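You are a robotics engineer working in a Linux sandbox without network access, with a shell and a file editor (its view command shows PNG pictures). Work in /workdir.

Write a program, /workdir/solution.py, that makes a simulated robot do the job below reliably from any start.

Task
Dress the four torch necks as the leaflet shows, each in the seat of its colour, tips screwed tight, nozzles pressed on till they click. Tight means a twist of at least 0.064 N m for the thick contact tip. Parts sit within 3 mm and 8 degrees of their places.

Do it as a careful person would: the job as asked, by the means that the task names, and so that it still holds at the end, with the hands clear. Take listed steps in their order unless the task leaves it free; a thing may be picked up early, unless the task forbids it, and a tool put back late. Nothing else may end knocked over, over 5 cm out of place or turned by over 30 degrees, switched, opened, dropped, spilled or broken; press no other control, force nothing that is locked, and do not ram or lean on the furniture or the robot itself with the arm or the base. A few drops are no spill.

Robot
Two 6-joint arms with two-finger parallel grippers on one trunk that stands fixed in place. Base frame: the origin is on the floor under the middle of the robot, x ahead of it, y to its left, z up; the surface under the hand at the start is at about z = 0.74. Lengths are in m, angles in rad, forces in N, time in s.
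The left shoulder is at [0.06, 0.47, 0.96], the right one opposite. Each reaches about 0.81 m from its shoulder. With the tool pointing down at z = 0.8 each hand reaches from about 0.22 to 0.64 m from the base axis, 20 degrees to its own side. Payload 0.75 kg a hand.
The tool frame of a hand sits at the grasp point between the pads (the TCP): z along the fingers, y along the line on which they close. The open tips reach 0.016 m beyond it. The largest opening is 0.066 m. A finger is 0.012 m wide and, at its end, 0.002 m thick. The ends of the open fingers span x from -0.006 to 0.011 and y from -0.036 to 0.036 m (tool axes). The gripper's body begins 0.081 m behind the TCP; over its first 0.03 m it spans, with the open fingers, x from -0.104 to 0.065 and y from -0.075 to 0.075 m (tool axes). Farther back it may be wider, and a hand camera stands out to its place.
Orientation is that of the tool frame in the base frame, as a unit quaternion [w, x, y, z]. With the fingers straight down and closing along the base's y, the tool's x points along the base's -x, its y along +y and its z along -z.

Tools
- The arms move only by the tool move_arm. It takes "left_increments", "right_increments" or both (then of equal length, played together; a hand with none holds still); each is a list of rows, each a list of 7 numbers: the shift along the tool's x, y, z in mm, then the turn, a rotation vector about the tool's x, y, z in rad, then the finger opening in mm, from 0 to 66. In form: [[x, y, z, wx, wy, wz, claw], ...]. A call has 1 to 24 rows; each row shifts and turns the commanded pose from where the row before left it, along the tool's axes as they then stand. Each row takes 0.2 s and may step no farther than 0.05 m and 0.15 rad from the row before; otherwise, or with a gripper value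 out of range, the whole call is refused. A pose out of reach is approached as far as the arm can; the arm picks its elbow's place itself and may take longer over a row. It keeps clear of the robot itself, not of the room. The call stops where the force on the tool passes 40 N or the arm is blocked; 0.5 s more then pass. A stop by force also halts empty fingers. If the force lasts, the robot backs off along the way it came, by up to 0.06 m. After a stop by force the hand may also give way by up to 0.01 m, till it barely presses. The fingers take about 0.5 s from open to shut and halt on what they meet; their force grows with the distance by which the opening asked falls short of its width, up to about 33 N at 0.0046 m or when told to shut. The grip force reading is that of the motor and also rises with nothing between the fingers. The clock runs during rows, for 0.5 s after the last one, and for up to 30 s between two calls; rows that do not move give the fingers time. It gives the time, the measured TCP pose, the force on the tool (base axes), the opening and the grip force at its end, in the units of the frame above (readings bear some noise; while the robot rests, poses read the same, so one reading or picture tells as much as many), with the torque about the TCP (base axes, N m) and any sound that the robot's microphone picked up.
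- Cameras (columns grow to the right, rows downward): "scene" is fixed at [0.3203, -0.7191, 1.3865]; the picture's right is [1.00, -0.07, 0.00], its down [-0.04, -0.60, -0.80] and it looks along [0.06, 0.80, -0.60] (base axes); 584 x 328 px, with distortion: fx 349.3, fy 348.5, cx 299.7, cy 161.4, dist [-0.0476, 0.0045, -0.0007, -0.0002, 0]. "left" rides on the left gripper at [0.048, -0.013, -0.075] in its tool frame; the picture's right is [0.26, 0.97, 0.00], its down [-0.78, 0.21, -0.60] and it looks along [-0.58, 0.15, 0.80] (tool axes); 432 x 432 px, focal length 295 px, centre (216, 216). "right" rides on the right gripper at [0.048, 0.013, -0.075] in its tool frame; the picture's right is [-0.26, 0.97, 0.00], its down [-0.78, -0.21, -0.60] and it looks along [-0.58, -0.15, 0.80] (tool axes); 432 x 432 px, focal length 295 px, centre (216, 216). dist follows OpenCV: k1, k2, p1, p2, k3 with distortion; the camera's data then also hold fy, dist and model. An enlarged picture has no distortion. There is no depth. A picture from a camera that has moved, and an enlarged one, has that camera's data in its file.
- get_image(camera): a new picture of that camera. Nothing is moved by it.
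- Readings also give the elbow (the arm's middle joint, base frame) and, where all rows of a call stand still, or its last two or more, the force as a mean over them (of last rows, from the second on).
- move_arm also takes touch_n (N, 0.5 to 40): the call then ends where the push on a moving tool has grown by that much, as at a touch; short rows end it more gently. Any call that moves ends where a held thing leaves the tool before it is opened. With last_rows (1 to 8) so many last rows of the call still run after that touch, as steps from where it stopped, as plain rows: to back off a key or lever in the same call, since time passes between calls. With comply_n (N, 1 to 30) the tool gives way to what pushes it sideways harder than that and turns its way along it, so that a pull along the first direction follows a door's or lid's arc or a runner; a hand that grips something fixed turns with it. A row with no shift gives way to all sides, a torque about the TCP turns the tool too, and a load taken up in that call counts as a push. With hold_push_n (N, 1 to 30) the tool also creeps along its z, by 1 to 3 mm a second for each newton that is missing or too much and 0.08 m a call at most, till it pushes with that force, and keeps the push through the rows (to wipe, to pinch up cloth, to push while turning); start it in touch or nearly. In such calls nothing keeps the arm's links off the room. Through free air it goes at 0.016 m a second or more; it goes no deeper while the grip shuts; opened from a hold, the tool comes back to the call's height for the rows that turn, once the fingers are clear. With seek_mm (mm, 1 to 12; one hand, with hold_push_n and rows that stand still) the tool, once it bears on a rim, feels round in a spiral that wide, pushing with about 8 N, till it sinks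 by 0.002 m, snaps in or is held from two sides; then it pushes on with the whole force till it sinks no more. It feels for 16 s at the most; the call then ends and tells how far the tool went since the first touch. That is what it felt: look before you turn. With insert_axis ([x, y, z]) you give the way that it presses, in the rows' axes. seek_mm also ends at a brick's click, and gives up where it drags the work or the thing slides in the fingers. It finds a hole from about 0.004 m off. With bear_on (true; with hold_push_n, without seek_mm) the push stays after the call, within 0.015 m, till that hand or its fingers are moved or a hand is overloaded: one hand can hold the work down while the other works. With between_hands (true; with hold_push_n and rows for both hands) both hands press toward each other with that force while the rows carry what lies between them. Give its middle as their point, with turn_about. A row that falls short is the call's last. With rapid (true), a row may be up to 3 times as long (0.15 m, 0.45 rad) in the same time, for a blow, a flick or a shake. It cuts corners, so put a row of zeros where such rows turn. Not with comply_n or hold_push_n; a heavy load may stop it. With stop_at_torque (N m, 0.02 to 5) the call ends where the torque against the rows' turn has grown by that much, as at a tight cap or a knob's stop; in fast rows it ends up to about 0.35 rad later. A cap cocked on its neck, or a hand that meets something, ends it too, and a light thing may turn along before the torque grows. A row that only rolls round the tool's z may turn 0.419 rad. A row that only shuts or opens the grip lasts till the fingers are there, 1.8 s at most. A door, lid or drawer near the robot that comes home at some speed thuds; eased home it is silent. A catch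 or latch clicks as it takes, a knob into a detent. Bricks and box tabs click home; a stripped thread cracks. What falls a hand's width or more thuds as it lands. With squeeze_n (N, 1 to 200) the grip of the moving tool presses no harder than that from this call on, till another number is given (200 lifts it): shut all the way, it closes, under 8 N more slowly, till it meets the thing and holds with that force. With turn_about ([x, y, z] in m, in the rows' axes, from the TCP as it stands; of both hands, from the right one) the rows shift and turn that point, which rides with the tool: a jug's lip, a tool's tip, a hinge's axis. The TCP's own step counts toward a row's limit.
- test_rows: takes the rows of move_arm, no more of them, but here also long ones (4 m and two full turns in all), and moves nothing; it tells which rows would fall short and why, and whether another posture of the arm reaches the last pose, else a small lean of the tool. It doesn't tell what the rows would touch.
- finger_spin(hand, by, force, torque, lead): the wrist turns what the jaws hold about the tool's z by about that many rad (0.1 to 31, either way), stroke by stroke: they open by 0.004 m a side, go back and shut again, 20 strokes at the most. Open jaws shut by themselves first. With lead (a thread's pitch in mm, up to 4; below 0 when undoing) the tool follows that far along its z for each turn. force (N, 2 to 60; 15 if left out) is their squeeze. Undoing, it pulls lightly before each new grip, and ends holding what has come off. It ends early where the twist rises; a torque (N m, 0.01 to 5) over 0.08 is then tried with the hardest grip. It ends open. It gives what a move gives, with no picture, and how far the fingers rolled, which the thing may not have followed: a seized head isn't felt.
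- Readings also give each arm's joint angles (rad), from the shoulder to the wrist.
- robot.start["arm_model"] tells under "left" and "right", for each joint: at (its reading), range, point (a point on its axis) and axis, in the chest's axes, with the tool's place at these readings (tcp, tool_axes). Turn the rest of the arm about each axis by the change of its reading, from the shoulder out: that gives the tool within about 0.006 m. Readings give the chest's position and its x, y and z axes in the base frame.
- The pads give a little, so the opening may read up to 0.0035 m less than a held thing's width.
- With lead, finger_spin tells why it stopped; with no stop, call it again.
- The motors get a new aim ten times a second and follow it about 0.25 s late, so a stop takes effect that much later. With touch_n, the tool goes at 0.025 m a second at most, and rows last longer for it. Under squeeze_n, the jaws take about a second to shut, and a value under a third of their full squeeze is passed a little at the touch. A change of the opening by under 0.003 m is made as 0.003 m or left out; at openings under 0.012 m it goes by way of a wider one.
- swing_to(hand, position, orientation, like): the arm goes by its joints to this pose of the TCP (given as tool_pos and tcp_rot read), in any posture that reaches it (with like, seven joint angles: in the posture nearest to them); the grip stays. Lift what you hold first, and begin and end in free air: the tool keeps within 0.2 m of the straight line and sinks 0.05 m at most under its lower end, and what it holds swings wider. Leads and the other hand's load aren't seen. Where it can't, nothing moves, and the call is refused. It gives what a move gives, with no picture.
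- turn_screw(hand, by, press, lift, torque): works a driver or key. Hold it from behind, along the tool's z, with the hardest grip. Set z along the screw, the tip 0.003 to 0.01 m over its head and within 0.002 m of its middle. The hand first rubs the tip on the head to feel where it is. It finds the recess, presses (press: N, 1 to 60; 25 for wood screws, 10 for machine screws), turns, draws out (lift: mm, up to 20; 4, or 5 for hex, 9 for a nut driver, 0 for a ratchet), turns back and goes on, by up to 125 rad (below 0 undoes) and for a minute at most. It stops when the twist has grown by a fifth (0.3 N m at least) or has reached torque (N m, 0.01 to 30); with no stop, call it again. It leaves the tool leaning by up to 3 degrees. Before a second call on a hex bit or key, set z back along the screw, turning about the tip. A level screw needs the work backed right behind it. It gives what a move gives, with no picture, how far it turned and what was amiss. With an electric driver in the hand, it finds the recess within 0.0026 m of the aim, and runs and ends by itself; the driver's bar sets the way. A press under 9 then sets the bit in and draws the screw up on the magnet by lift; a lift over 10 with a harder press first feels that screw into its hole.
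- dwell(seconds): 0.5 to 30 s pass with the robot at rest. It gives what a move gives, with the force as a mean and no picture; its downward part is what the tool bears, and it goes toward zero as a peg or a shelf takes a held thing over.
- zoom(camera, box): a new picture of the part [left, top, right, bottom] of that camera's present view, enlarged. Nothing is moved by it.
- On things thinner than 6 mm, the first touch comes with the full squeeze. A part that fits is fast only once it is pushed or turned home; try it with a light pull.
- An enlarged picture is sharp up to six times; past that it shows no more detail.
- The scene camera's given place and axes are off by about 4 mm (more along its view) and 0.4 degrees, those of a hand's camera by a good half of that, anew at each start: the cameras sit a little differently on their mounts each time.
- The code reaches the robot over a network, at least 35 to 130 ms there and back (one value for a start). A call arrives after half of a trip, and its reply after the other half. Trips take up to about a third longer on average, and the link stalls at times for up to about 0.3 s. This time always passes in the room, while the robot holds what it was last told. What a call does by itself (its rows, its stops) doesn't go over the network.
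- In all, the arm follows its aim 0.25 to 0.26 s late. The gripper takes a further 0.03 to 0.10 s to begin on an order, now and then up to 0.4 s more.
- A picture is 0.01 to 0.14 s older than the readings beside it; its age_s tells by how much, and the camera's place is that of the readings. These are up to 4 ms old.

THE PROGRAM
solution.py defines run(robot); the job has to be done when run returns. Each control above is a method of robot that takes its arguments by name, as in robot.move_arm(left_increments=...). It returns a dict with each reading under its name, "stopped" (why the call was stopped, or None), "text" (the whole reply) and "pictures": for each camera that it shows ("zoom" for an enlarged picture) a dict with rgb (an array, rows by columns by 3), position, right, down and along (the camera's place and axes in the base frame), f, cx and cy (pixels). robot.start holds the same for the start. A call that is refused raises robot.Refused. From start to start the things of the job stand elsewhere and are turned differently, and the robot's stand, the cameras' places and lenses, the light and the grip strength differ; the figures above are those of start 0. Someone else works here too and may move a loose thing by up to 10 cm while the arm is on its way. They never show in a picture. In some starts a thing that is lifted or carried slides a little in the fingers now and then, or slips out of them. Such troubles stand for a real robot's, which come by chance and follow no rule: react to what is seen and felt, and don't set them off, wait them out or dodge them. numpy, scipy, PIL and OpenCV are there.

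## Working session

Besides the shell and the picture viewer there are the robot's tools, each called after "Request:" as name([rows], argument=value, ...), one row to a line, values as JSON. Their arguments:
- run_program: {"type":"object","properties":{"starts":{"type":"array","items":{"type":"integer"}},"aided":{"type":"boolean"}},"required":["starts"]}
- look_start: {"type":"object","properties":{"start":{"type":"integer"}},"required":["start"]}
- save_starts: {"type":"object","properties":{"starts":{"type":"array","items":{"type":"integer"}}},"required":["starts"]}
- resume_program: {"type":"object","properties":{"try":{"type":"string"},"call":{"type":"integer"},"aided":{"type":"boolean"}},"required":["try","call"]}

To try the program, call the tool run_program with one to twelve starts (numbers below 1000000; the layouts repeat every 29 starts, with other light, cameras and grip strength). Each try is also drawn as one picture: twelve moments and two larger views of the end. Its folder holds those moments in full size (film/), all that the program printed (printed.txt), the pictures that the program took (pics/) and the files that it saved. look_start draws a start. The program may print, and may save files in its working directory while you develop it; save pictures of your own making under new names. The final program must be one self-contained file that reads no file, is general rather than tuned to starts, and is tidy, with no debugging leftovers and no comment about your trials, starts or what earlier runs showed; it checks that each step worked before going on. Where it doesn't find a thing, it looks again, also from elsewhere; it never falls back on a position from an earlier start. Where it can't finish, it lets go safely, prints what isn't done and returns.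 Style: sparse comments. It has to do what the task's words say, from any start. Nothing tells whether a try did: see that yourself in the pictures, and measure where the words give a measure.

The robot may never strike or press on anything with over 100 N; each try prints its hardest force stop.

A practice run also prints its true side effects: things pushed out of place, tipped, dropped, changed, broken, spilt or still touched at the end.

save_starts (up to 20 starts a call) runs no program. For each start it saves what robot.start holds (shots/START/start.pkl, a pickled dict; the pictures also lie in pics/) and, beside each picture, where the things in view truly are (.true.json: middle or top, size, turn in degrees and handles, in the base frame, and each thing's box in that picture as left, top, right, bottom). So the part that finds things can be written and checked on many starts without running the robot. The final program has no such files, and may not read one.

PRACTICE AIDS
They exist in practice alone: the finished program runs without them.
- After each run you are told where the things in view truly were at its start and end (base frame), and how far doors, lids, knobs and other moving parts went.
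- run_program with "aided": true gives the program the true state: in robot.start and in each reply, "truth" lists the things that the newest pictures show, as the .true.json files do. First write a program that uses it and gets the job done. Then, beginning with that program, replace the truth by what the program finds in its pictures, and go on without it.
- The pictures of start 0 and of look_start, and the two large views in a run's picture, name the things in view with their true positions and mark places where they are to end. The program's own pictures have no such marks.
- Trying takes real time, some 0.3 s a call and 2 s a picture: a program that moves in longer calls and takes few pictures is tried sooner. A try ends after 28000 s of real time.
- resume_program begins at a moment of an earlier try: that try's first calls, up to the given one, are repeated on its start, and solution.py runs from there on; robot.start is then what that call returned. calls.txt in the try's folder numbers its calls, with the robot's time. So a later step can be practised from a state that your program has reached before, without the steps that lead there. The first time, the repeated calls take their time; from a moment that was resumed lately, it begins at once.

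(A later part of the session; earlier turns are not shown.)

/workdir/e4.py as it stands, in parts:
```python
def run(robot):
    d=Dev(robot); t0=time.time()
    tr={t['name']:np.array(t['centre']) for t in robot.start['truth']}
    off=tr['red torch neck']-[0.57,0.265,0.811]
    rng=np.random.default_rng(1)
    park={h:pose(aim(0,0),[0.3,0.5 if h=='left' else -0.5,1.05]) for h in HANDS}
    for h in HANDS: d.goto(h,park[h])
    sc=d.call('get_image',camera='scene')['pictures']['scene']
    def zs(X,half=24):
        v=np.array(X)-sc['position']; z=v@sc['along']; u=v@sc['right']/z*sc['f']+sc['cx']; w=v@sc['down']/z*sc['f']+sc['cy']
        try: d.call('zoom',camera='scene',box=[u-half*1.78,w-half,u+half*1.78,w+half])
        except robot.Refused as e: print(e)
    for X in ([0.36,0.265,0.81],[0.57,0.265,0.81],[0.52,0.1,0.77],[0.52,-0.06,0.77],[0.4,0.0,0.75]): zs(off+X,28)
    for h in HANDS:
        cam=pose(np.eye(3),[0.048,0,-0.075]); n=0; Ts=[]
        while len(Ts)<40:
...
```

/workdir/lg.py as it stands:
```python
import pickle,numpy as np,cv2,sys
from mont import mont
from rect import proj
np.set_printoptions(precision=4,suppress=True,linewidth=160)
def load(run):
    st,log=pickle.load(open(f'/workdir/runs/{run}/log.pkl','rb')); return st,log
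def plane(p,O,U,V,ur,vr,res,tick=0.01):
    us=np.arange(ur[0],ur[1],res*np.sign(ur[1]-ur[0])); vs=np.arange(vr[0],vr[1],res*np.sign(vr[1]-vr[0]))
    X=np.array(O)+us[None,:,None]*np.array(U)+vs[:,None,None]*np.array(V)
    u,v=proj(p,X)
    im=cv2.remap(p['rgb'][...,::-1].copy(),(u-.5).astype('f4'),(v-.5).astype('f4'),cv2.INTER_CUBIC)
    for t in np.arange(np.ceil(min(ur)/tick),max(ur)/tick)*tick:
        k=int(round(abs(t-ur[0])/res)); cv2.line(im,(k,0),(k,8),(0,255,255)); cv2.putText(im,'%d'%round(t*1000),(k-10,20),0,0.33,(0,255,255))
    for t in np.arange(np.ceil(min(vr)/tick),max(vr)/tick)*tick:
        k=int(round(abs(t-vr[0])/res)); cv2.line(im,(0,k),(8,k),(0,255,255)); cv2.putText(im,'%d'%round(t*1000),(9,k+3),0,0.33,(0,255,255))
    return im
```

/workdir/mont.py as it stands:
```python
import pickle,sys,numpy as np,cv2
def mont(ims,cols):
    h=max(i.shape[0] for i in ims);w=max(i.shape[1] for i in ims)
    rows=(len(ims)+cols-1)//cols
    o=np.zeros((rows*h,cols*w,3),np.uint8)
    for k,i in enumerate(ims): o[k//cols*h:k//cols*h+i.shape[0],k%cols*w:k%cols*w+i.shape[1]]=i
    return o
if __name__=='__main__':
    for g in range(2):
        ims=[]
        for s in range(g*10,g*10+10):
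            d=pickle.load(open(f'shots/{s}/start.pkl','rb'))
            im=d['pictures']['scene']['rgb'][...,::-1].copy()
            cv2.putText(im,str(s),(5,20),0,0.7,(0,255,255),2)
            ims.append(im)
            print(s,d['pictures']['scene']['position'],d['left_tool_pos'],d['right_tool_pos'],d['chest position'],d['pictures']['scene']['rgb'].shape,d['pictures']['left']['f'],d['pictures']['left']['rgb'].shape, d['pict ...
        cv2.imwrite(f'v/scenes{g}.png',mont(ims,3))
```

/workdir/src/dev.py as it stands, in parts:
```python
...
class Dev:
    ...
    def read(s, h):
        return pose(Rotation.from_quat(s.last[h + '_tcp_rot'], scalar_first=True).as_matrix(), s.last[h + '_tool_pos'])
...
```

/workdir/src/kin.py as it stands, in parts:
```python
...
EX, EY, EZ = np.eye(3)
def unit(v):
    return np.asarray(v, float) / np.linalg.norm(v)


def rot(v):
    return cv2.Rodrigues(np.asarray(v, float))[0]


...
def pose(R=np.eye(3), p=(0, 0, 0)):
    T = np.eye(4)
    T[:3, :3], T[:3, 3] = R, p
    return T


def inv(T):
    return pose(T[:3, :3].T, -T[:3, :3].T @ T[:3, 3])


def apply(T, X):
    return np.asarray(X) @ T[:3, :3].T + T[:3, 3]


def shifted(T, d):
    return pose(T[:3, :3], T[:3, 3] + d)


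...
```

View /workdir/v/a.png

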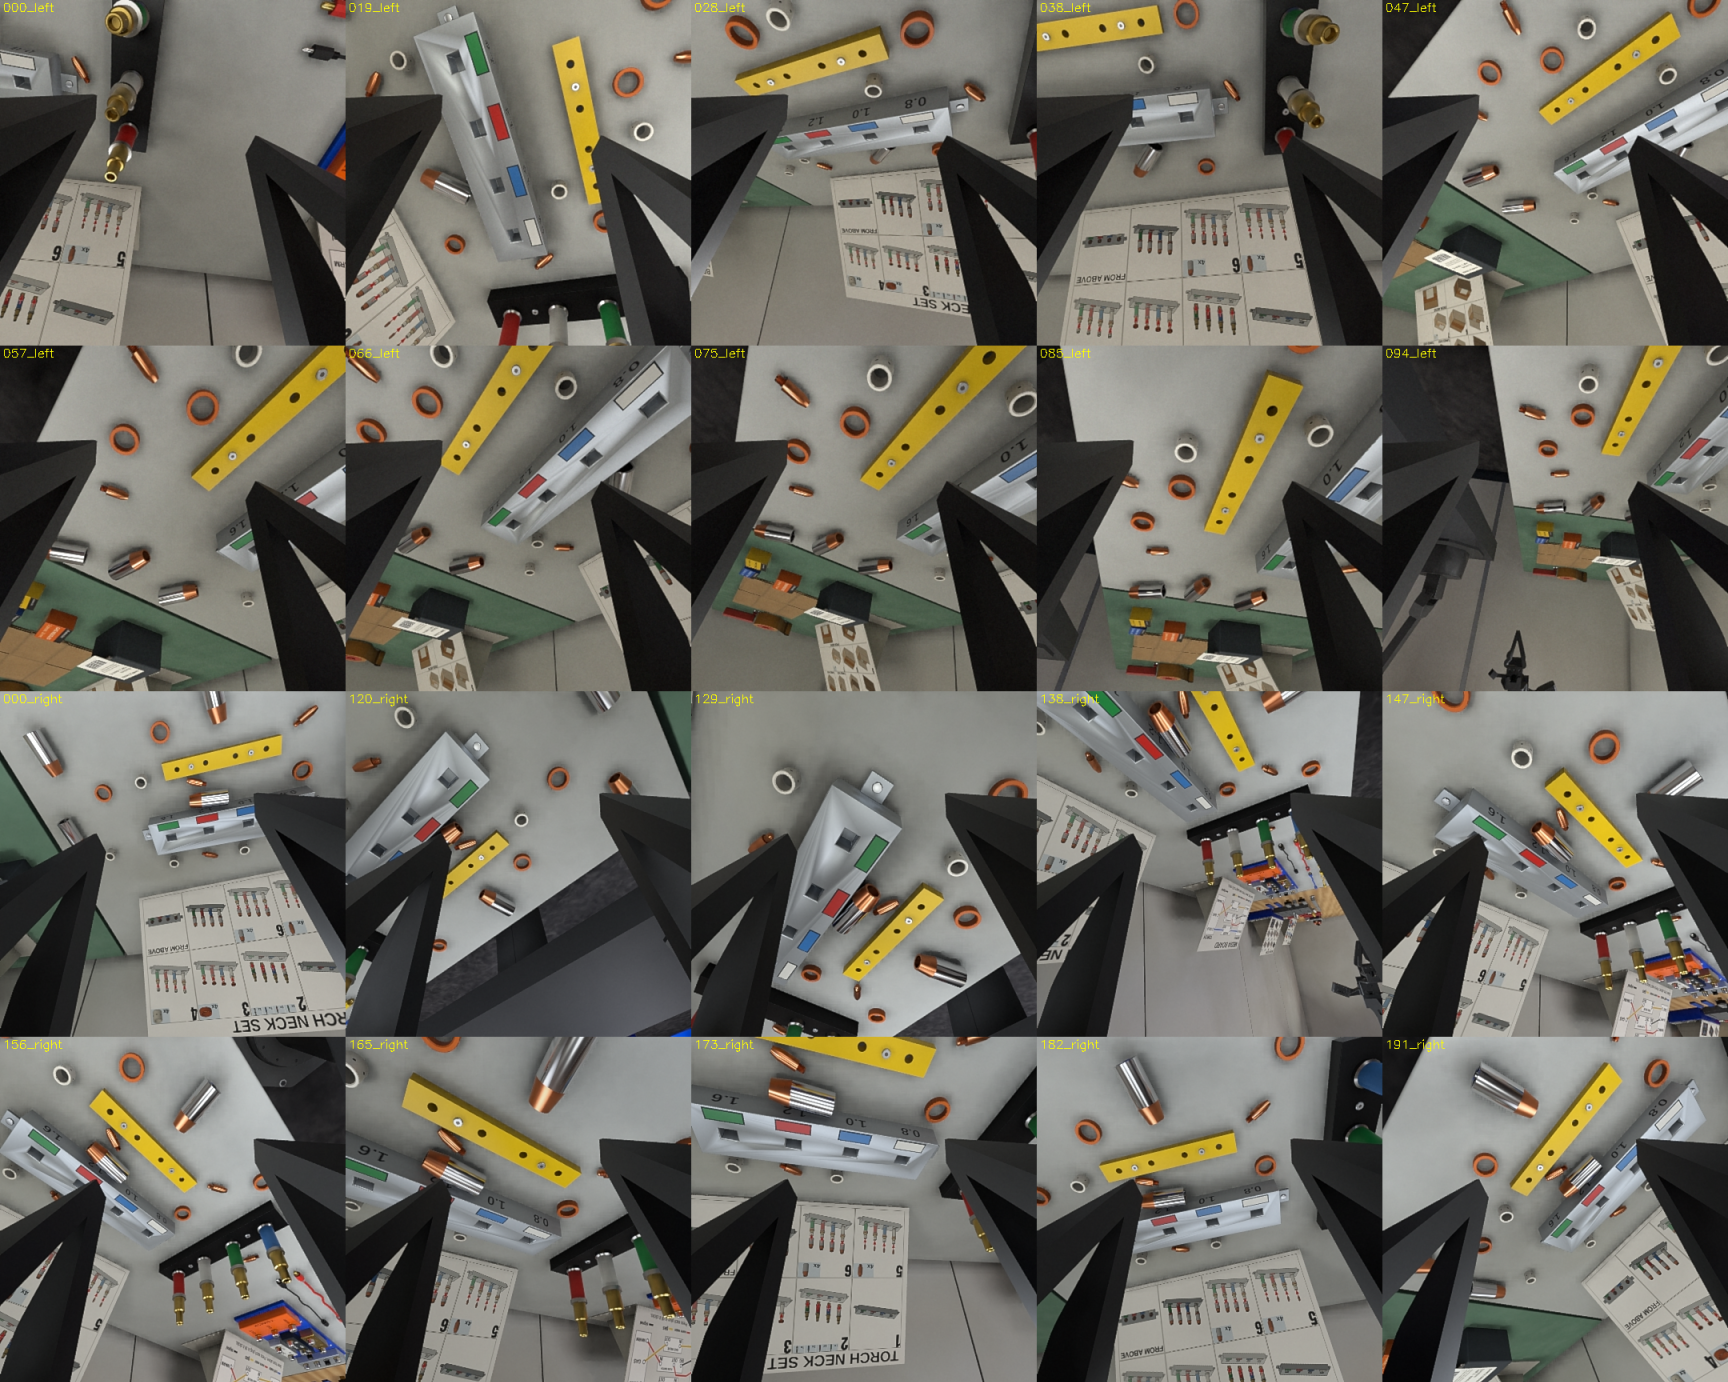

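```bash
cd /workdir; cat > src/view.py <<'E'


BRIGHT, DARK, COLOURED, ANY, WARM = range(5)


class View:
    """A picture with its lens; T is the camera's pose, blocked marks pixels that show the own fingers."""

    def __init__(self, pic, T=None, gain=None):
        raw = np.asarray(pic["rgb"], np.float32)
        self.gain = self.grey_gain(raw) if gain is None else gain
        self.rgb = raw * self.gain
        self.h, self.w = raw.shape[:2]
        self.f = np.array([pic["f"], pic.get("fy", pic["f"])], float)
        self.c = np.array([pic["cx"], pic["cy"]], float)
        self.dist = np.asarray(pic["dist"], float) if pic.get("dist") is not None else None
        axes = np.column_stack([pic["right"], pic["down"], pic["along"]])
        self.given = pose(Rotation.from_matrix(axes).as_matrix(), pic["position"])
        self.T = self.given if T is None else T
        self.blocked = np.zeros((self.h, self.w), np.uint8)
        r, g, b = np.moveaxis(self.rgb, -1, 0)
        self.grey = (r + g + b) / 3
        self.chroma = self.rgb.max(-1) - self.rgb.min(-1)
        self.warm = r - b

    @staticmethod
    def grey_gain(raw):
        px = raw[::3, ::3].reshape(-1, 3)
        px = px[(px.min(1) > 70) & (px.max(1) < 245) & (np.ptp(px, axis=1) < 0.25 * px.max(1))]
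        if len(px) < 200:
            return np.ones(3, np.float32)
        return (1 / np.median(px / px.mean(1, keepdims=True), axis=0)).astype(np.float32)

    def project(self, X, T=None):
        T = self.T if T is None else T
        P = (np.asarray(X, float) - T[:3, 3]) @ T[:3, :3]
        xy = P[..., :2] / np.maximum(P[..., 2:], 1e-3)
        if self.dist is not None:
            k1, k2, p1, p2, k3 = self.dist
            x, y = np.clip(xy[..., 0], -2, 2), np.clip(xy[..., 1], -2, 2)
            r2 = x * x + y * y
            g = 1 + r2 * (k1 + r2 * (k2 + r2 * k3))
            xy = np.stack([x * g + 2 * p1 * x * y + p2 * (r2 + 2 * x * x),
                           y * g + p1 * (r2 + 2 * y * y) + 2 * p2 * x * y], -1)
        return xy * self.f + self.c

    def rays(self, uv):
        uv = np.asarray(uv, float)
        xy = (uv - self.c) / self.f
        if self.dist is not None:
            xy = cv2.undistortPoints(xy.reshape(-1, 1, 2), np.eye(3), self.dist).reshape(uv.shape)
        return np.concatenate([xy, np.ones_like(xy[..., :1])], -1) @ self.T[:3, :3].T

    def on_plane(self, uv, z):
        d = self.rays(uv)
        return self.T[:3, 3] + d * (z - self.T[2, 3]) / np.minimum(d[..., 2:], -1e-3)

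    def depth(self, X):
        return (np.asarray(X) - self.T[:3, 3]) @ self.T[:3, 2]

    def sample(self, img, uv, border=cv2.BORDER_REPLICATE):
        m = np.clip(uv - 0.5, -1e4, 1e4).astype(np.float32).reshape(len(uv), -1, 2)
        out = cv2.remap(img, m, None, cv2.INTER_LINEAR, borderMode=border)
        return out.reshape(uv.shape[:-1] + img.shape[2:])

    def free(self, uv, margin=2):
        u, v = uv[..., 0], uv[..., 1]
        inside = (u > margin) & (v > margin) & (u < self.w - margin) & (v < self.h - margin)
        return inside & (self.blocked[np.clip(v, 0, self.h - 1).astype(int), np.clip(u, 0, self.w - 1).astype(int)] == 0)

    def find_edges(self, E, reach, T=None):
        """Looks across each model edge point for the picture's edge: indices, places, normals."""
        X, tangent, out, kind = E[:, :3], E[:, 3:6], E[:, 6:9], E[:, 9]
        uv = self.project(X, T)
        along = self.project(X + 1e-4 * tangent, T) - uv
        along /= np.linalg.norm(along, axis=1, keepdims=True) + 1e-12
        normal = np.column_stack([along[:, 1], -along[:, 0]])
        normal *= np.where(((self.project(X + 1e-4 * out, T) - uv) * normal).sum(1) < 0, -1, 1)[:, None]
        idx = np.flatnonzero(self.free(uv))
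        if not len(idx):
            return idx, np.zeros((0, 2)), np.zeros((0, 2))
        uv, along, normal, kind = uv[idx], along[idx], normal[idx], kind[idx, None]
        s = np.arange(-np.ceil(reach) - 2.5, np.ceil(reach) + 2.6, 0.5)
        grid = (uv[:, None, None] + s[None, :, None, None] * normal[:, None, None]
                + np.array([-1.2, 0, 1.2])[None, None, :, None] * along[:, None, None])
        p = self.sample(self.rgb, grid).mean(2)
        p = np.concatenate([p, np.ptp(p, axis=2, keepdims=True)], 2)
        g = (p[:, :-4] + p[:, 1:-3] - p[:, 3:-1] - p[:, 4:]) / 3
        s = s[2:-2]
        lum = g[..., :3].mean(2)
        g = np.select([kind == BRIGHT, kind == DARK, kind == COLOURED, kind == WARM],
                      [lum, -lum, g[..., 3], g[..., 0] - g[..., 2]], np.sqrt((g[..., :3] ** 2).mean(2)))
        peak = (g[:, 1:-1] >= g[:, :-2]) & (g[:, 1:-1] > g[:, 2:])
        score = peak * np.sqrt(np.maximum(g[:, 1:-1], 0)) * np.exp(-0.5 * (s[1:-1] / reach) ** 2)
        k = score.argmax(1) + 1
        rows = np.arange(len(k))
        a, b, c = g[rows, k - 1], g[rows, k], g[rows, k + 1]
        found = uv + (s[k] + 0.25 * (a - c) / np.minimum(a - 2 * b + c, -1e-6))[:, None] * normal
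        ok = (score.max(1) > 0) & (b > 3.5) & self.free(found)
        return idx[ok], found[ok], normal[ok]


def edge_rows(X, tangent, out, kind):
    E = np.empty((len(X), 10))
    E[:, :3], E[:, 3:6], E[:, 6:9], E[:, 9] = X, tangent, out, kind
    return E


def moved(T, E):
    R = T[:3, :3].T
    return np.column_stack([apply(T, E[:, :3]), E[:, 3:6] @ R, E[:, 6:9] @ R, E[:, 9]])


def line_edge(a, b, out, kind, n):
    a, b = np.asarray(a, float), np.asarray(b, float)
    return edge_rows(a + np.outer((np.arange(n) + 0.8) / (n + 0.6), b - a), unit(b - a), out, kind)


def circle_edge(centre, r, kind, n, way=1):
    a = (np.arange(n) + 0.5) * 2 * np.pi / n
    e = np.column_stack([np.cos(a), np.sin(a), 0 * a])
    return edge_rows(centre + r * e, np.cross(EZ, e), way * e, kind)


def rect_edge(centre, hx, hy, kind, nx, ny):
    c = np.asarray(centre, float)
    return np.vstack([line_edge(c + (s * hx, -hy, 0), c + (s * hx, hy, 0), s * EX, kind, ny) for s in (-1, 1)]
                     + [line_edge(c + (-hx, s * hy, 0), c + (hx, s * hy, 0), s * EY, kind, nx) for s in (-1, 1)])


def box_outline(lo, hi, eye, kind, counts, foot=True):
    """The outline of an axis-parallel box as seen from eye."""
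    ends, out = np.array([lo, hi], float), []
    facing = np.array([eye < ends[0], eye > ends[1]])
    for k in range(3):
        i, j = (k + 1) % 3, (k + 2) % 3
        for si in (0, 1):
            for sj in (0, 1):
                if facing[si, i] != facing[sj, j]:
                    a, b, n = np.zeros(3), np.zeros(3), np.zeros(3)
                    a[[i, j, k]] = ends[si, i], ends[sj, j], ends[0, k]
                    b[[i, j, k]] = ends[si, i], ends[sj, j], ends[1, k]
                    n[[i, j]] = 2 * si - 1, 2 * sj - 1
                    if foot or n[2] >= 0:
                        out.append(line_edge(a, b, n, kind, counts[k]))
    return np.vstack(out) if out else np.zeros((0, 10))


def behind_box(X, eye, lo, hi):
    d = X - eye
    d = np.where(np.abs(d) < 1e-9, 1e-9, d)
    t = np.sort(np.stack([(np.add(lo, 5e-4) - eye) / d, (np.subtract(hi, 5e-4) - eye) / d]), axis=0)
    return np.maximum(t[0].max(-1), 0) < np.minimum(t[1].min(-1), 1)


def behind_post(X, eye, xy, r, z0, z1):
    d = X - eye
    dz = np.where(np.abs(d[..., 2]) < 1e-9, 1e-9, d[..., 2])
    ta, tb = (z0 - eye[2]) / dz, (z1 - eye[2]) / dz
    lo, hi = np.maximum(np.minimum(ta, tb), 0), np.minimum(np.maximum(ta, tb), 1)
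    e = np.asarray(xy) - eye[:2]
    t = np.clip(d[..., :2] @ e / np.maximum((d[..., :2] ** 2).sum(-1), 1e-12), lo, np.maximum(lo, hi))
    return (lo < hi) & (np.linalg.norm(t[..., None] * d[..., :2] - e, axis=-1) < r)


def solve(residuals, x, sigma, x0, scale, steps=4):
    """Robust Gauss-Newton on pixel residuals with a Gaussian prior; gives x, the residuals and the information."""
    x, sigma = np.array(x, float), np.asarray(sigma, float)
    for _ in range(steps):
        r = residuals(x)
        J = np.column_stack([(residuals(x + 1e-6 * e) - r) / 1e-6 for e in np.eye(len(x))])
        w = 1 / (1 + (r / scale) ** 2) ** 2 / scale ** 2
        H = J.T @ (J * w[:, None])
        x -= np.linalg.solve(H + np.diag(sigma ** -2), J.T @ (w * r) + (x - x0) / sigma ** 2)
    return x, residuals(x), H


def nudged(T, x):
    """T turned about its own origin by x[3:] and shifted by x[:3], in the outer axes."""
    return pose(rot(x[3:6]) @ T[:3, :3], T[:3, 3] + x[:3])
E
cat > fing.py <<'E'
from lg import *
# finger outlines from median images
ims=[]
for run in ('007_start0','007_start9'):
    st,log=load(run)
    for h in ('left','right'):
        A=np.array([r['pictures'][h]['rgb'] for n,k,r,l in log if n=='get_image' and k['camera']==h])
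        m=np.median(A,0).astype(np.uint8)[...,::-1]
        m=np.clip((m/255.)**0.5*255,0,255).astype(np.uint8)
        m=cv2.resize(m,None,fx=2,fy=2,interpolation=cv2.INTER_CUBIC)
        for t in range(0,432,20):
            cv2.putText(m,str(t),(2*t-8,12),0,0.3,(0,255,255));cv2.putText(m,str(t),(0,2*t+3),0,0.3,(0,255,255))
            for s in range(0,432,20): cv2.circle(m,(2*t,2*s),1,(0,255,255),-1)
        ims.append(m)
cv2.imwrite('v/a.png',mont(ims[:2],2))
E
python3 fing.py
```

```text
(no output)
```

View /workdir/v/a.png

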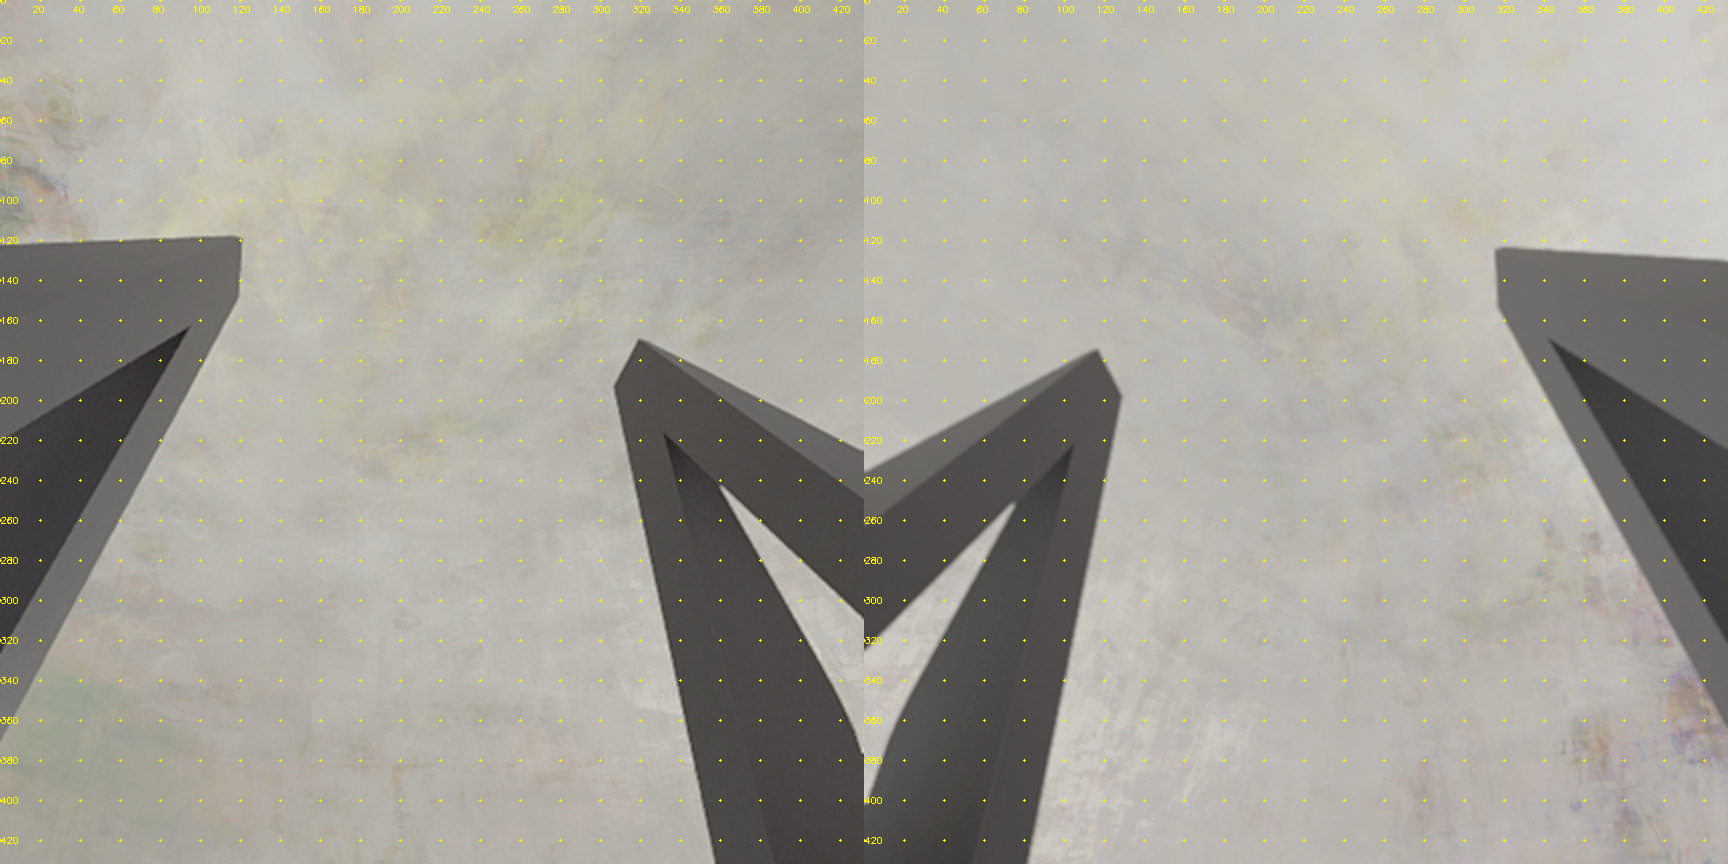

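```bash
cd /workdir; cat src/kin.py src/view.py > lib.py; python3 - <<'E'
from lg import *
from lib import *
st,log=load('007_start0')
for h,pts in (('left',{-1:[(121,119),(119.5,148),(0,371),(0,217),(96,162)],1:[(319.5,169.5),(307,193),(357.5,432),(432,249),(332,216)]}),
              ('right',{1:[(315.5,124.5),(317.5,153),(432,364),(432,225),(342,169)],-1:[(117,174.5),(129,198),(82,432),(0,262),(105,222)]})):
    T=pose(Rotation.from_quat(st[h+'_tcp_rot'],scalar_first=True).as_matrix(),st[h+'_tool_pos'])
    v=View(st['pictures'][h]); v.T=inv(T)@v.given
    print(v.T)
    for s,P in pts.items():
        d=v.rays(np.array(P,float)); X=v.T[:3,3]+d*((s*0.033-v.T[1,3])/d[:,1:2])
        print(h,s,(X[:,[0,2]]*1000).round(1).tolist())
E
```

```text
[[ 0.257  -0.7762 -0.5757  0.0472]
 [ 0.9664  0.2064  0.1532 -0.0133]
 [-0.     -0.5958  0.8032 -0.0748]
 [ 0.      0.      0.      1.    ]]
left -1 [[11.9, 12.5], [2.1, 13.4], [-4.6, -53.1], [19.9, -46.2], [8.9, -10.0]]
left 1 [[10.6, 15.6], [0.8, 15.7], [-14.4, -52.6], [22.3, -36.2], [5.9, -5.0]]
[[-0.2566 -0.7765 -0.5755  0.0472]
 [ 0.9665 -0.2053 -0.154   0.0124]
 [ 0.0014 -0.5957  0.8032 -0.0739]
 [ 0.      0.      0.      1.    ]]
right 1 [[10.4, 12.5], [1.1, 12.3], [-5.5, -50.8], [17.6, -44.3], [7.5, -10.4]]
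right -1 [[8.7, 15.8], [-1.1, 15.6], [-15.7, -51.4], [21.3, -37.8], [4.0, -5.0]]
```

```bash
cd /workdir; cat > ba.py <<'E'
from lg import *
from lib import *
import time
G0=dict(zt=0.773,xs=0.524,ys=0.030,pitch=0.07,seat=0.0085,xl=0.4985,lx=0.0075,ly=0.020,bord=0.0015,rx0=0.489,rx1=0.558,ry0=-0.11,ry1=0.17,
 bx=0.408,by=0.012,bz=0.752,bhx=0.014,bhy=0.095,hp=0.046,hr=0.0042,hx0=0.32,hx1=0.61,hy=0.022,hz=0.762)
def model(G,eye):
    E=[]
    for i in range(4):
        y=G['ys']+(1.5-i)*G['pitch']
        E.append(rect_edge((G['xl'],y,G['zt']),G['lx'],G['ly'],DARK,3,7))
        E.append(rect_edge((G['xl'],y,G['zt']),G['lx']-G['bord'],G['ly']-G['bord'],COLOURED if i else BRIGHT,3,7))
        E.append(rect_edge((G['xs'],y,G['zt']),G['seat'],G['seat'],DARK,4,4))
        E.append(circle_edge(np.array((G['bx'],G['by']+(1.5-i)*G['hp'],G['bz'])),G['hr'],DARK,10))
    E.append(box_outline((G['bx']-G['bhx'],G['by']-G['bhy'],0.74),(G['bx']+G['bhx'],G['by']+G['bhy'],G['bz']),eye,COLOURED,(6,24,3)))
    E.append(box_outline((G['hx0'],0.265-G['hy'],0.74),(G['hx1'],0.265+G['hy'],G['hz']),eye,DARK,(24,6,3),False))
    E.append(rect_edge(((G['rx0']+G['rx1'])/2,(G['ry0']+G['ry1'])/2,G['zt']),(G['rx1']-G['rx0'])/2,(G['ry1']-G['ry0'])/2,ANY,8,20))
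    for x in (0.36,0.43,0.57):
        e=unit(np.cross(EZ,np.array([x,0.265,0])-eye)); dd=np.hypot(x-eye[0],0.265-eye[1]); tw=unit([eye[0]-x,eye[1]-0.265,0]); r=0.012
        for s in (-1,1):
            o=s*e*np.sqrt(1-(r/dd)**2)+tw*r/dd
            E.append(line_edge(np.array([x,0.265,0.778])+o*r,np.array([x,0.265,0.81])+o*r,o,COLOURED,6))
    return np.vstack(E)
def visible(G,E,eye):
    X=E[:,:3]
    hid=behind_box(X,eye,(G['rx0'],G['ry0'],0.74),(G['rx1'],G['ry1'],G['zt']))
    for x in (0.36,0.43,0.5,0.57):
        hid|=behind_post(X,eye,(x,0.265),0.015,0.76,0.88)&(np.hypot(X[:,0]-x,X[:,1]-0.265)>0.013)
    return ~hid
def block(v,h):
    P=[np.array([(0,117),(125,113),(124,150),(0,380)]),np.array([(319,164),(302,193),(352,432),(432,432),(432,220)])]
    for p in P:
        if h=='right': p=np.column_stack([434-p[:,0],p[:,1]+3])
        cv2.fillPoly(v.blocked,[p.astype(np.int32)],1)
    v.blocked=cv2.dilate(v.blocked,np.ones((7,7),np.uint8))
def coarse(v,G):
    r,g,b=np.moveaxis(v.rgb,-1,0); m=v.rgb.max(-1)+10
    maps=[(np.minimum(r,g)-b)/m>0.4,(b-r)/m>0.25,((r-g)/m>0.4)&((g-b)/m<0.12),((g-r)/m>0.25)&((g-b)/m>0.15)]
    pts=[np.array([(G['bx']+x,G['by']+y,G['bz']) for x in(-.01,.01) for y in np.linspace(-.09,.09,14)])]
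    for i in (1,2,3): pts.append(np.array([(G['xl']+x,G['ys']+(1.5-i)*0.07+y,G['zt']) for x in(-.003,.003) for y in (-.014,-.005,.005,.014)]))
    D=[np.minimum(cv2.distanceTransform((~(k)).astype(np.uint8),cv2.DIST_L2,3),12) for k in maps]
    for d in D: d[v.blocked>0]=7
    best=None;x0=np.zeros(3)
    for span,n in ((0.14,15),(0.02,9)):
        g=np.linspace(-span,span,n); W=x0+np.stack(np.meshgrid(g,g,g),-1).reshape(-1,3)
        Rs=Rotation.from_rotvec(W).as_matrix(); cost=0
        for X,d in zip(pts,D):
            P=np.einsum('nj,kji->kni',(X-v.T[:3,3])@v.T[:3,:3],Rs)
            uv=P[...,:2]/np.maximum(P[...,2:],1e-3)*v.f+v.c
            c=v.sample(d,uv); c=np.where(v.free(uv),c,7); cost=cost+c.sum(1)
        cost=cost+(W**2).sum(1)*1000
        x0=W[cost.argmin()]
    v.T=v.T@pose(rot(x0))
def fit(v,G,reaches=(10,6,4,2,2)):
    for reach in reaches:
        E=model(G,v.T[:3,3]); vis=np.flatnonzero(visible(G,E,v.T[:3,3]))
        i,uv,n=v.find_edges(E[vis],reach); X=E[vis][i,:3]
        x,r,H=solve(lambda x:((v.project(X,nudged(v.T,x))-uv)*n).sum(1),np.zeros(6),[.02]*3+[.2]*3,0,max(0.5,reach/3))
        v.T=nudged(v.T,x)
    v.m=(vis[i],uv,n,v.T[:3,3].copy()); v.r=r; v.H=H
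    return r
def draw(v,E,s=2,col=(0,255,255)):
    im=cv2.resize(np.clip(v.rgb[...,::-1],0,255).astype(np.uint8),None,fx=s,fy=s,interpolation=cv2.INTER_CUBIC)
    for p in v.project(E[:,:3]):
        if abs(p).max()<2000: cv2.circle(im,(int((p[0]*s-.5)*16),int((p[1]*s-.5)*16)),16,col,-1,cv2.LINE_AA,4)
    return im
def views(run):
    st,log=load(run); off=np.array([t['centre'] for t in st['truth'] if t['name'].startswith('red')][0])-[.57,.265,.811]
    V=[]
    for n,k,r,l in log:
        if n=='get_image' and k['camera']!='scene':
            h=k['camera']; v=View(r['pictures'][h]); v.T=shifted(v.given,-off); v.off=off; v.hand=h; v.l=l; v.run=run; block(v,h); V.append(v)
    return V
if __name__=='__main__':
    V=views('007_start0')+views('007_start2')+views('007_start9'); G=dict(G0); t=time.time()
    for v in V: coarse(v,G); fit(v,G)
    print(time.time()-t)
    K=list(G)
    for it in range(7):
        good=[v for v in V if (np.abs(v.r)<1.0).sum()>110 and np.mean(np.abs(v.r)<1.0)>0.45]
        H=np.eye(len(K))/0.01**2; gr=np.zeros(len(K))
        for v in good:
            i,uv,n,eye=v.m
            def res(G,x):
                E=model(G,eye); return ((v.project(E[i,:3],nudged(v.T,x))-uv)*n).sum(1)
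            try:
                r=res(G,np.zeros(6))
                Jg=np.column_stack([(res({**G,k:G[k]+1e-6},np.zeros(6))-r)/1e-6 for k in K]); Jp=np.column_stack([(res(G,1e-6*e)-r)/1e-6 for e in np.eye(6)])
            except Exception as e: continue
            sc=max(0.5,2-it*0.4); w=1/(1+(r/sc)**2)**2
            A=Jp.T@(Jp*w[:,None]); B=Jg.T@(Jp*w[:,None]); S=B@np.linalg.inv(A)
            H+=Jg.T@(Jg*w[:,None])-S@B.T; gr+=Jg.T@(w*r)-S@(Jp.T@(w*r))
        dg=-np.linalg.solve(H,gr)
        for k,x in zip(K,dg): G[k]+=x
        for v in V: fit(v,G,(6,3,2) if it<4 else (3,2))
        print(it,len(good),np.median([np.median(np.abs(v.r)) for v in good]))
    print({k:round(float(x)*1000,2) for k,x in G.items()})
    pickle.dump((G,[(v.run,v.hand,v.T,v.given,v.off,v.l,v.r,v.H) for v in V]),open('ba.pkl','wb'))
    cv2.imwrite('v/a.png',mont([draw(v,model(G,v.T[:3,3])) for v in V[5::60]],2))
E
time python3 ba.py
```

```text
/workdir/ba.py:20: RuntimeWarning: invalid value encountered in sqrt
  o=s*e*np.sqrt(1-(r/dd)**2)+tw*r/dd
/workdir/lib.py:176: RuntimeWarning: invalid value encountered in cast
  return inside & (self.blocked[np.clip(v, 0, self.h - 1).astype(int), np.clip(u, 0, self.w - 1).astype(int)] == 0)
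Traceback (most recent call last):
  File "/workdir/ba.py", line 75, in <module>
    for v in V: coarse(v,G); fit(v,G)
                             ~~~^^^^^
  File "/workdir/ba.py", line 56, in fit
    i,uv,n=v.find_edges(E[vis],reach); X=E[vis][i,:3]
           ~~~~~~~~~~~~^^^^^^^^^^^^^^
  File "/workdir/lib.py", line 186, in find_edges
    idx = np.flatnonzero(self.free(uv))
                         ~~~~~~~~~^^^^
  File "/workdir/lib.py", line 176, in free
    return inside & (self.blocked[np.clip(v, 0, self.h - 1).astype(int), np.clip(u, 0, self.w - 1).astype(int)] == 0)
                     ~~~~~~~~~~~~^^^^^^^^^^^^^^^^^^^^^^^^^^^^^^^^^^^^^^^^^^^^^^^^^^^^^^^^^^^^^^^^^^^^^^^^^^^^^^
IndexError: index -9223372036854775808 is out of bounds for axis 0 with size 432

real	0m13.935s
user	0m12.776s
sys	0m1.305s
```

View /workdir/v/a.png

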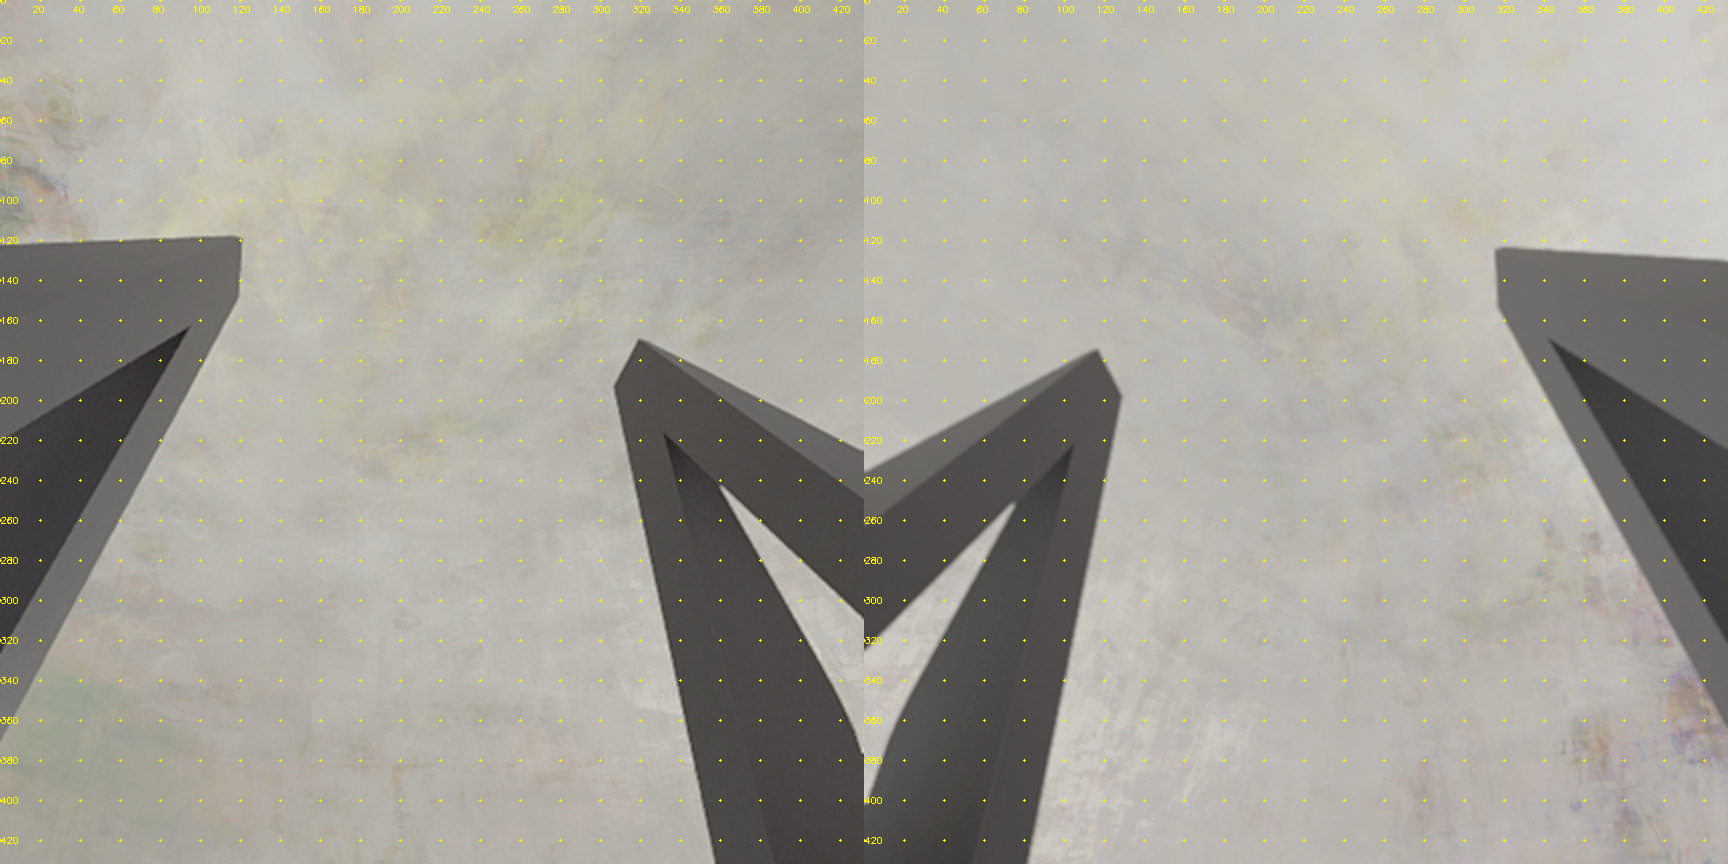

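```bash
cd /workdir; sed -i 's/dd=np.hypot(x-eye\[0\],0.265-eye\[1\]);/dd=max(0.013,np.hypot(x-eye[0],0.265-eye[1]));/' ba.py; time python3 ba.py
```

```text
15.1243257522583
0 232 0.2663777813474155
1 233 0.2535655482040182
2 232 0.2181065551982439
3 234 0.1889761924551036
4 233 0.17958035533246205
5 233 0.1766651293830762
6 233 0.17418535241382865
{'zt': 772.69, 'xs': 525.61, 'ys': 20.82, 'pitch': 72.05, 'seat': 8.5, 'xl': 500.06, 'lx': 7.61, 'ly': 20.08, 'bord': 1.41, 'rx0': 490.09, 'rx1': 560.23, 'ry0': -123.95, 'ry1': 165.37, 'bx': 410.71, 'by': 1.31, 'bz': 751.58, 'bhx': 13.88, 'bhy': 97.83, 'hp': 46.91, 'hr': 3.35, 'hx0': 322.03, 'hx1': 604.97, 'hy': 27.01, 'hz': 764.49}
real	1m50.139s
user	1m49.143s
sys	0m1.069s
```

View /workdir/v/a.png

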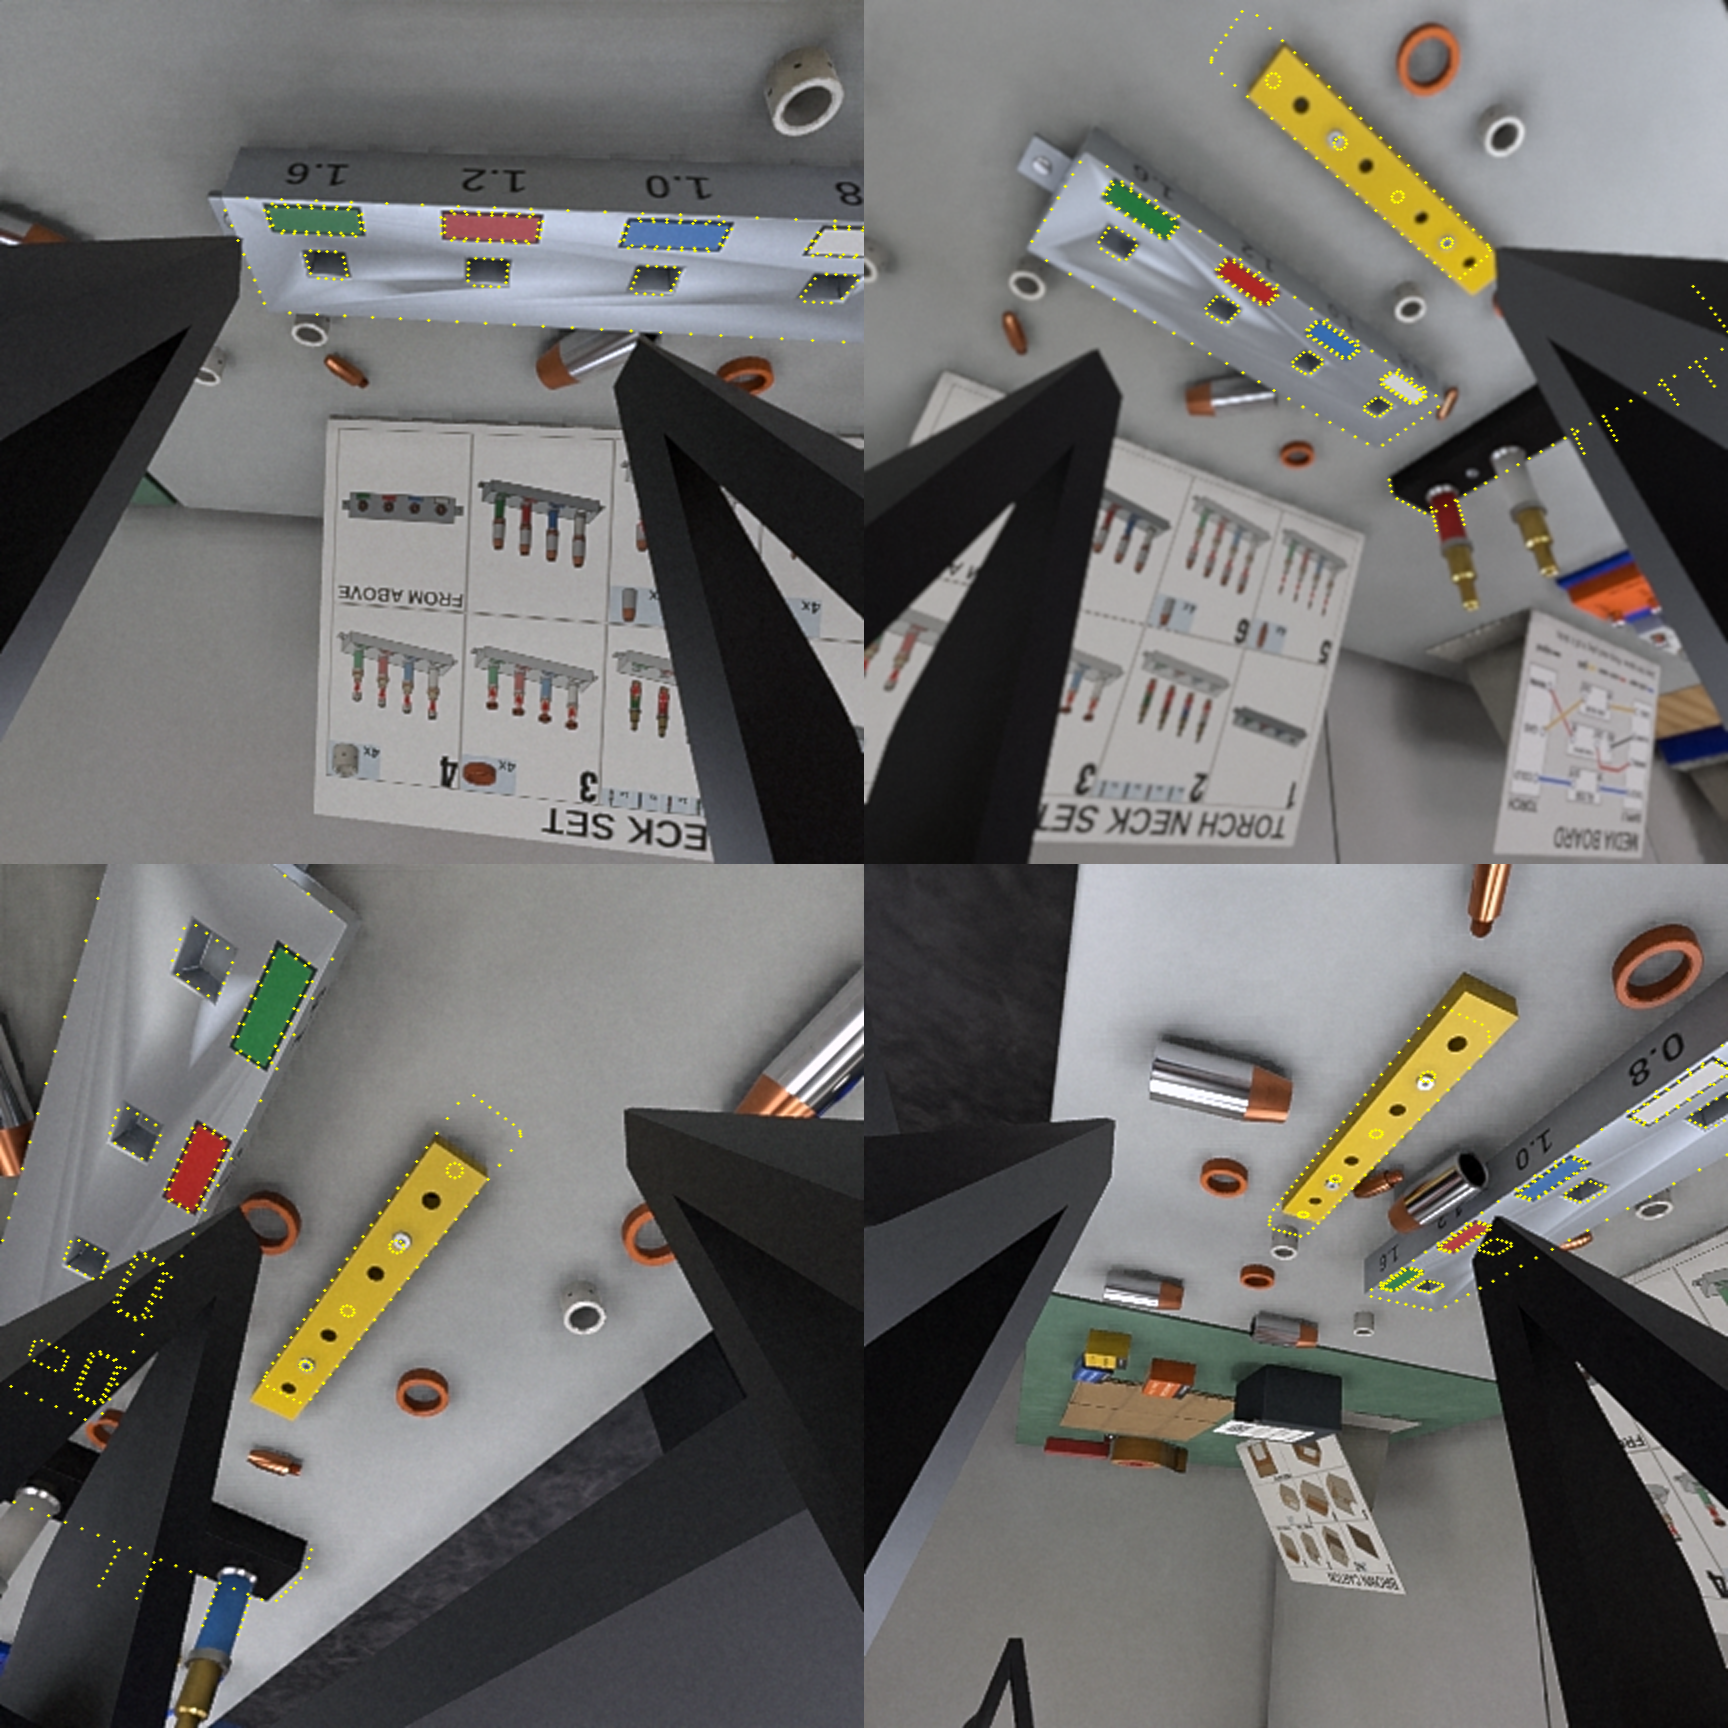

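```bash
cd /workdir; python3 - <<'E'
import re
s=open('ba.py').read()
a=s.index('G0=dict');b=s.index('def model')
s=s[:a]+'''G0=dict(zt=0.772,xs=0.525,ys=0.020,pitch=0.072,seat=0.0085,xl=0.4995,lx=0.0075,ly=0.020,bord=0.0014,rx0=0.49,rx1=0.56,ry0=-0.124,ry1=0.164,
 bx=0.410,by=0.02,bz=0.752,bhx=0.014,bhy=0.095,hp=0.046,hr=0.0042,hx0=0.32,hx1=0.61,hy=0.025,hz=0.763)
'''+s[b:]
s=s.replace("for it in range(7)","for it in range(5)").replace("V[5::60]],2","V[15::60]],2").replace("draw(v,model(G,v.T[:3,3]))","draw(v,model(G,v.T[:3,3]),1.5)")
open('ba.py','w').write(s)
E
time python3 ba.py
```

```text
14.654618501663208
0 238 0.17203146589964505
1 239 0.16211539770901146
2 239 0.15656425336528468
3 239 0.1483078710840281
4 239 0.14611257502581682
{'zt': 772.49, 'xs': 525.39, 'ys': 19.67, 'pitch': 72.22, 'seat': 8.41, 'xl': 500.02, 'lx': 7.62, 'ly': 20.13, 'bord': 1.41, 'rx0': 490.02, 'rx1': 560.22, 'ry0': -125.48, 'ry1': 164.57, 'bx': 410.36, 'by': 19.75, 'bz': 751.67, 'bhx': 13.9, 'bhy': 95.12, 'hp': 48.17, 'hr': 3.99, 'hx0': 319.9, 'hx1': 605.22, 'hy': 27.46, 'hz': 764.01}
real	1m25.024s
user	1m24.161s
sys	0m0.990s
```

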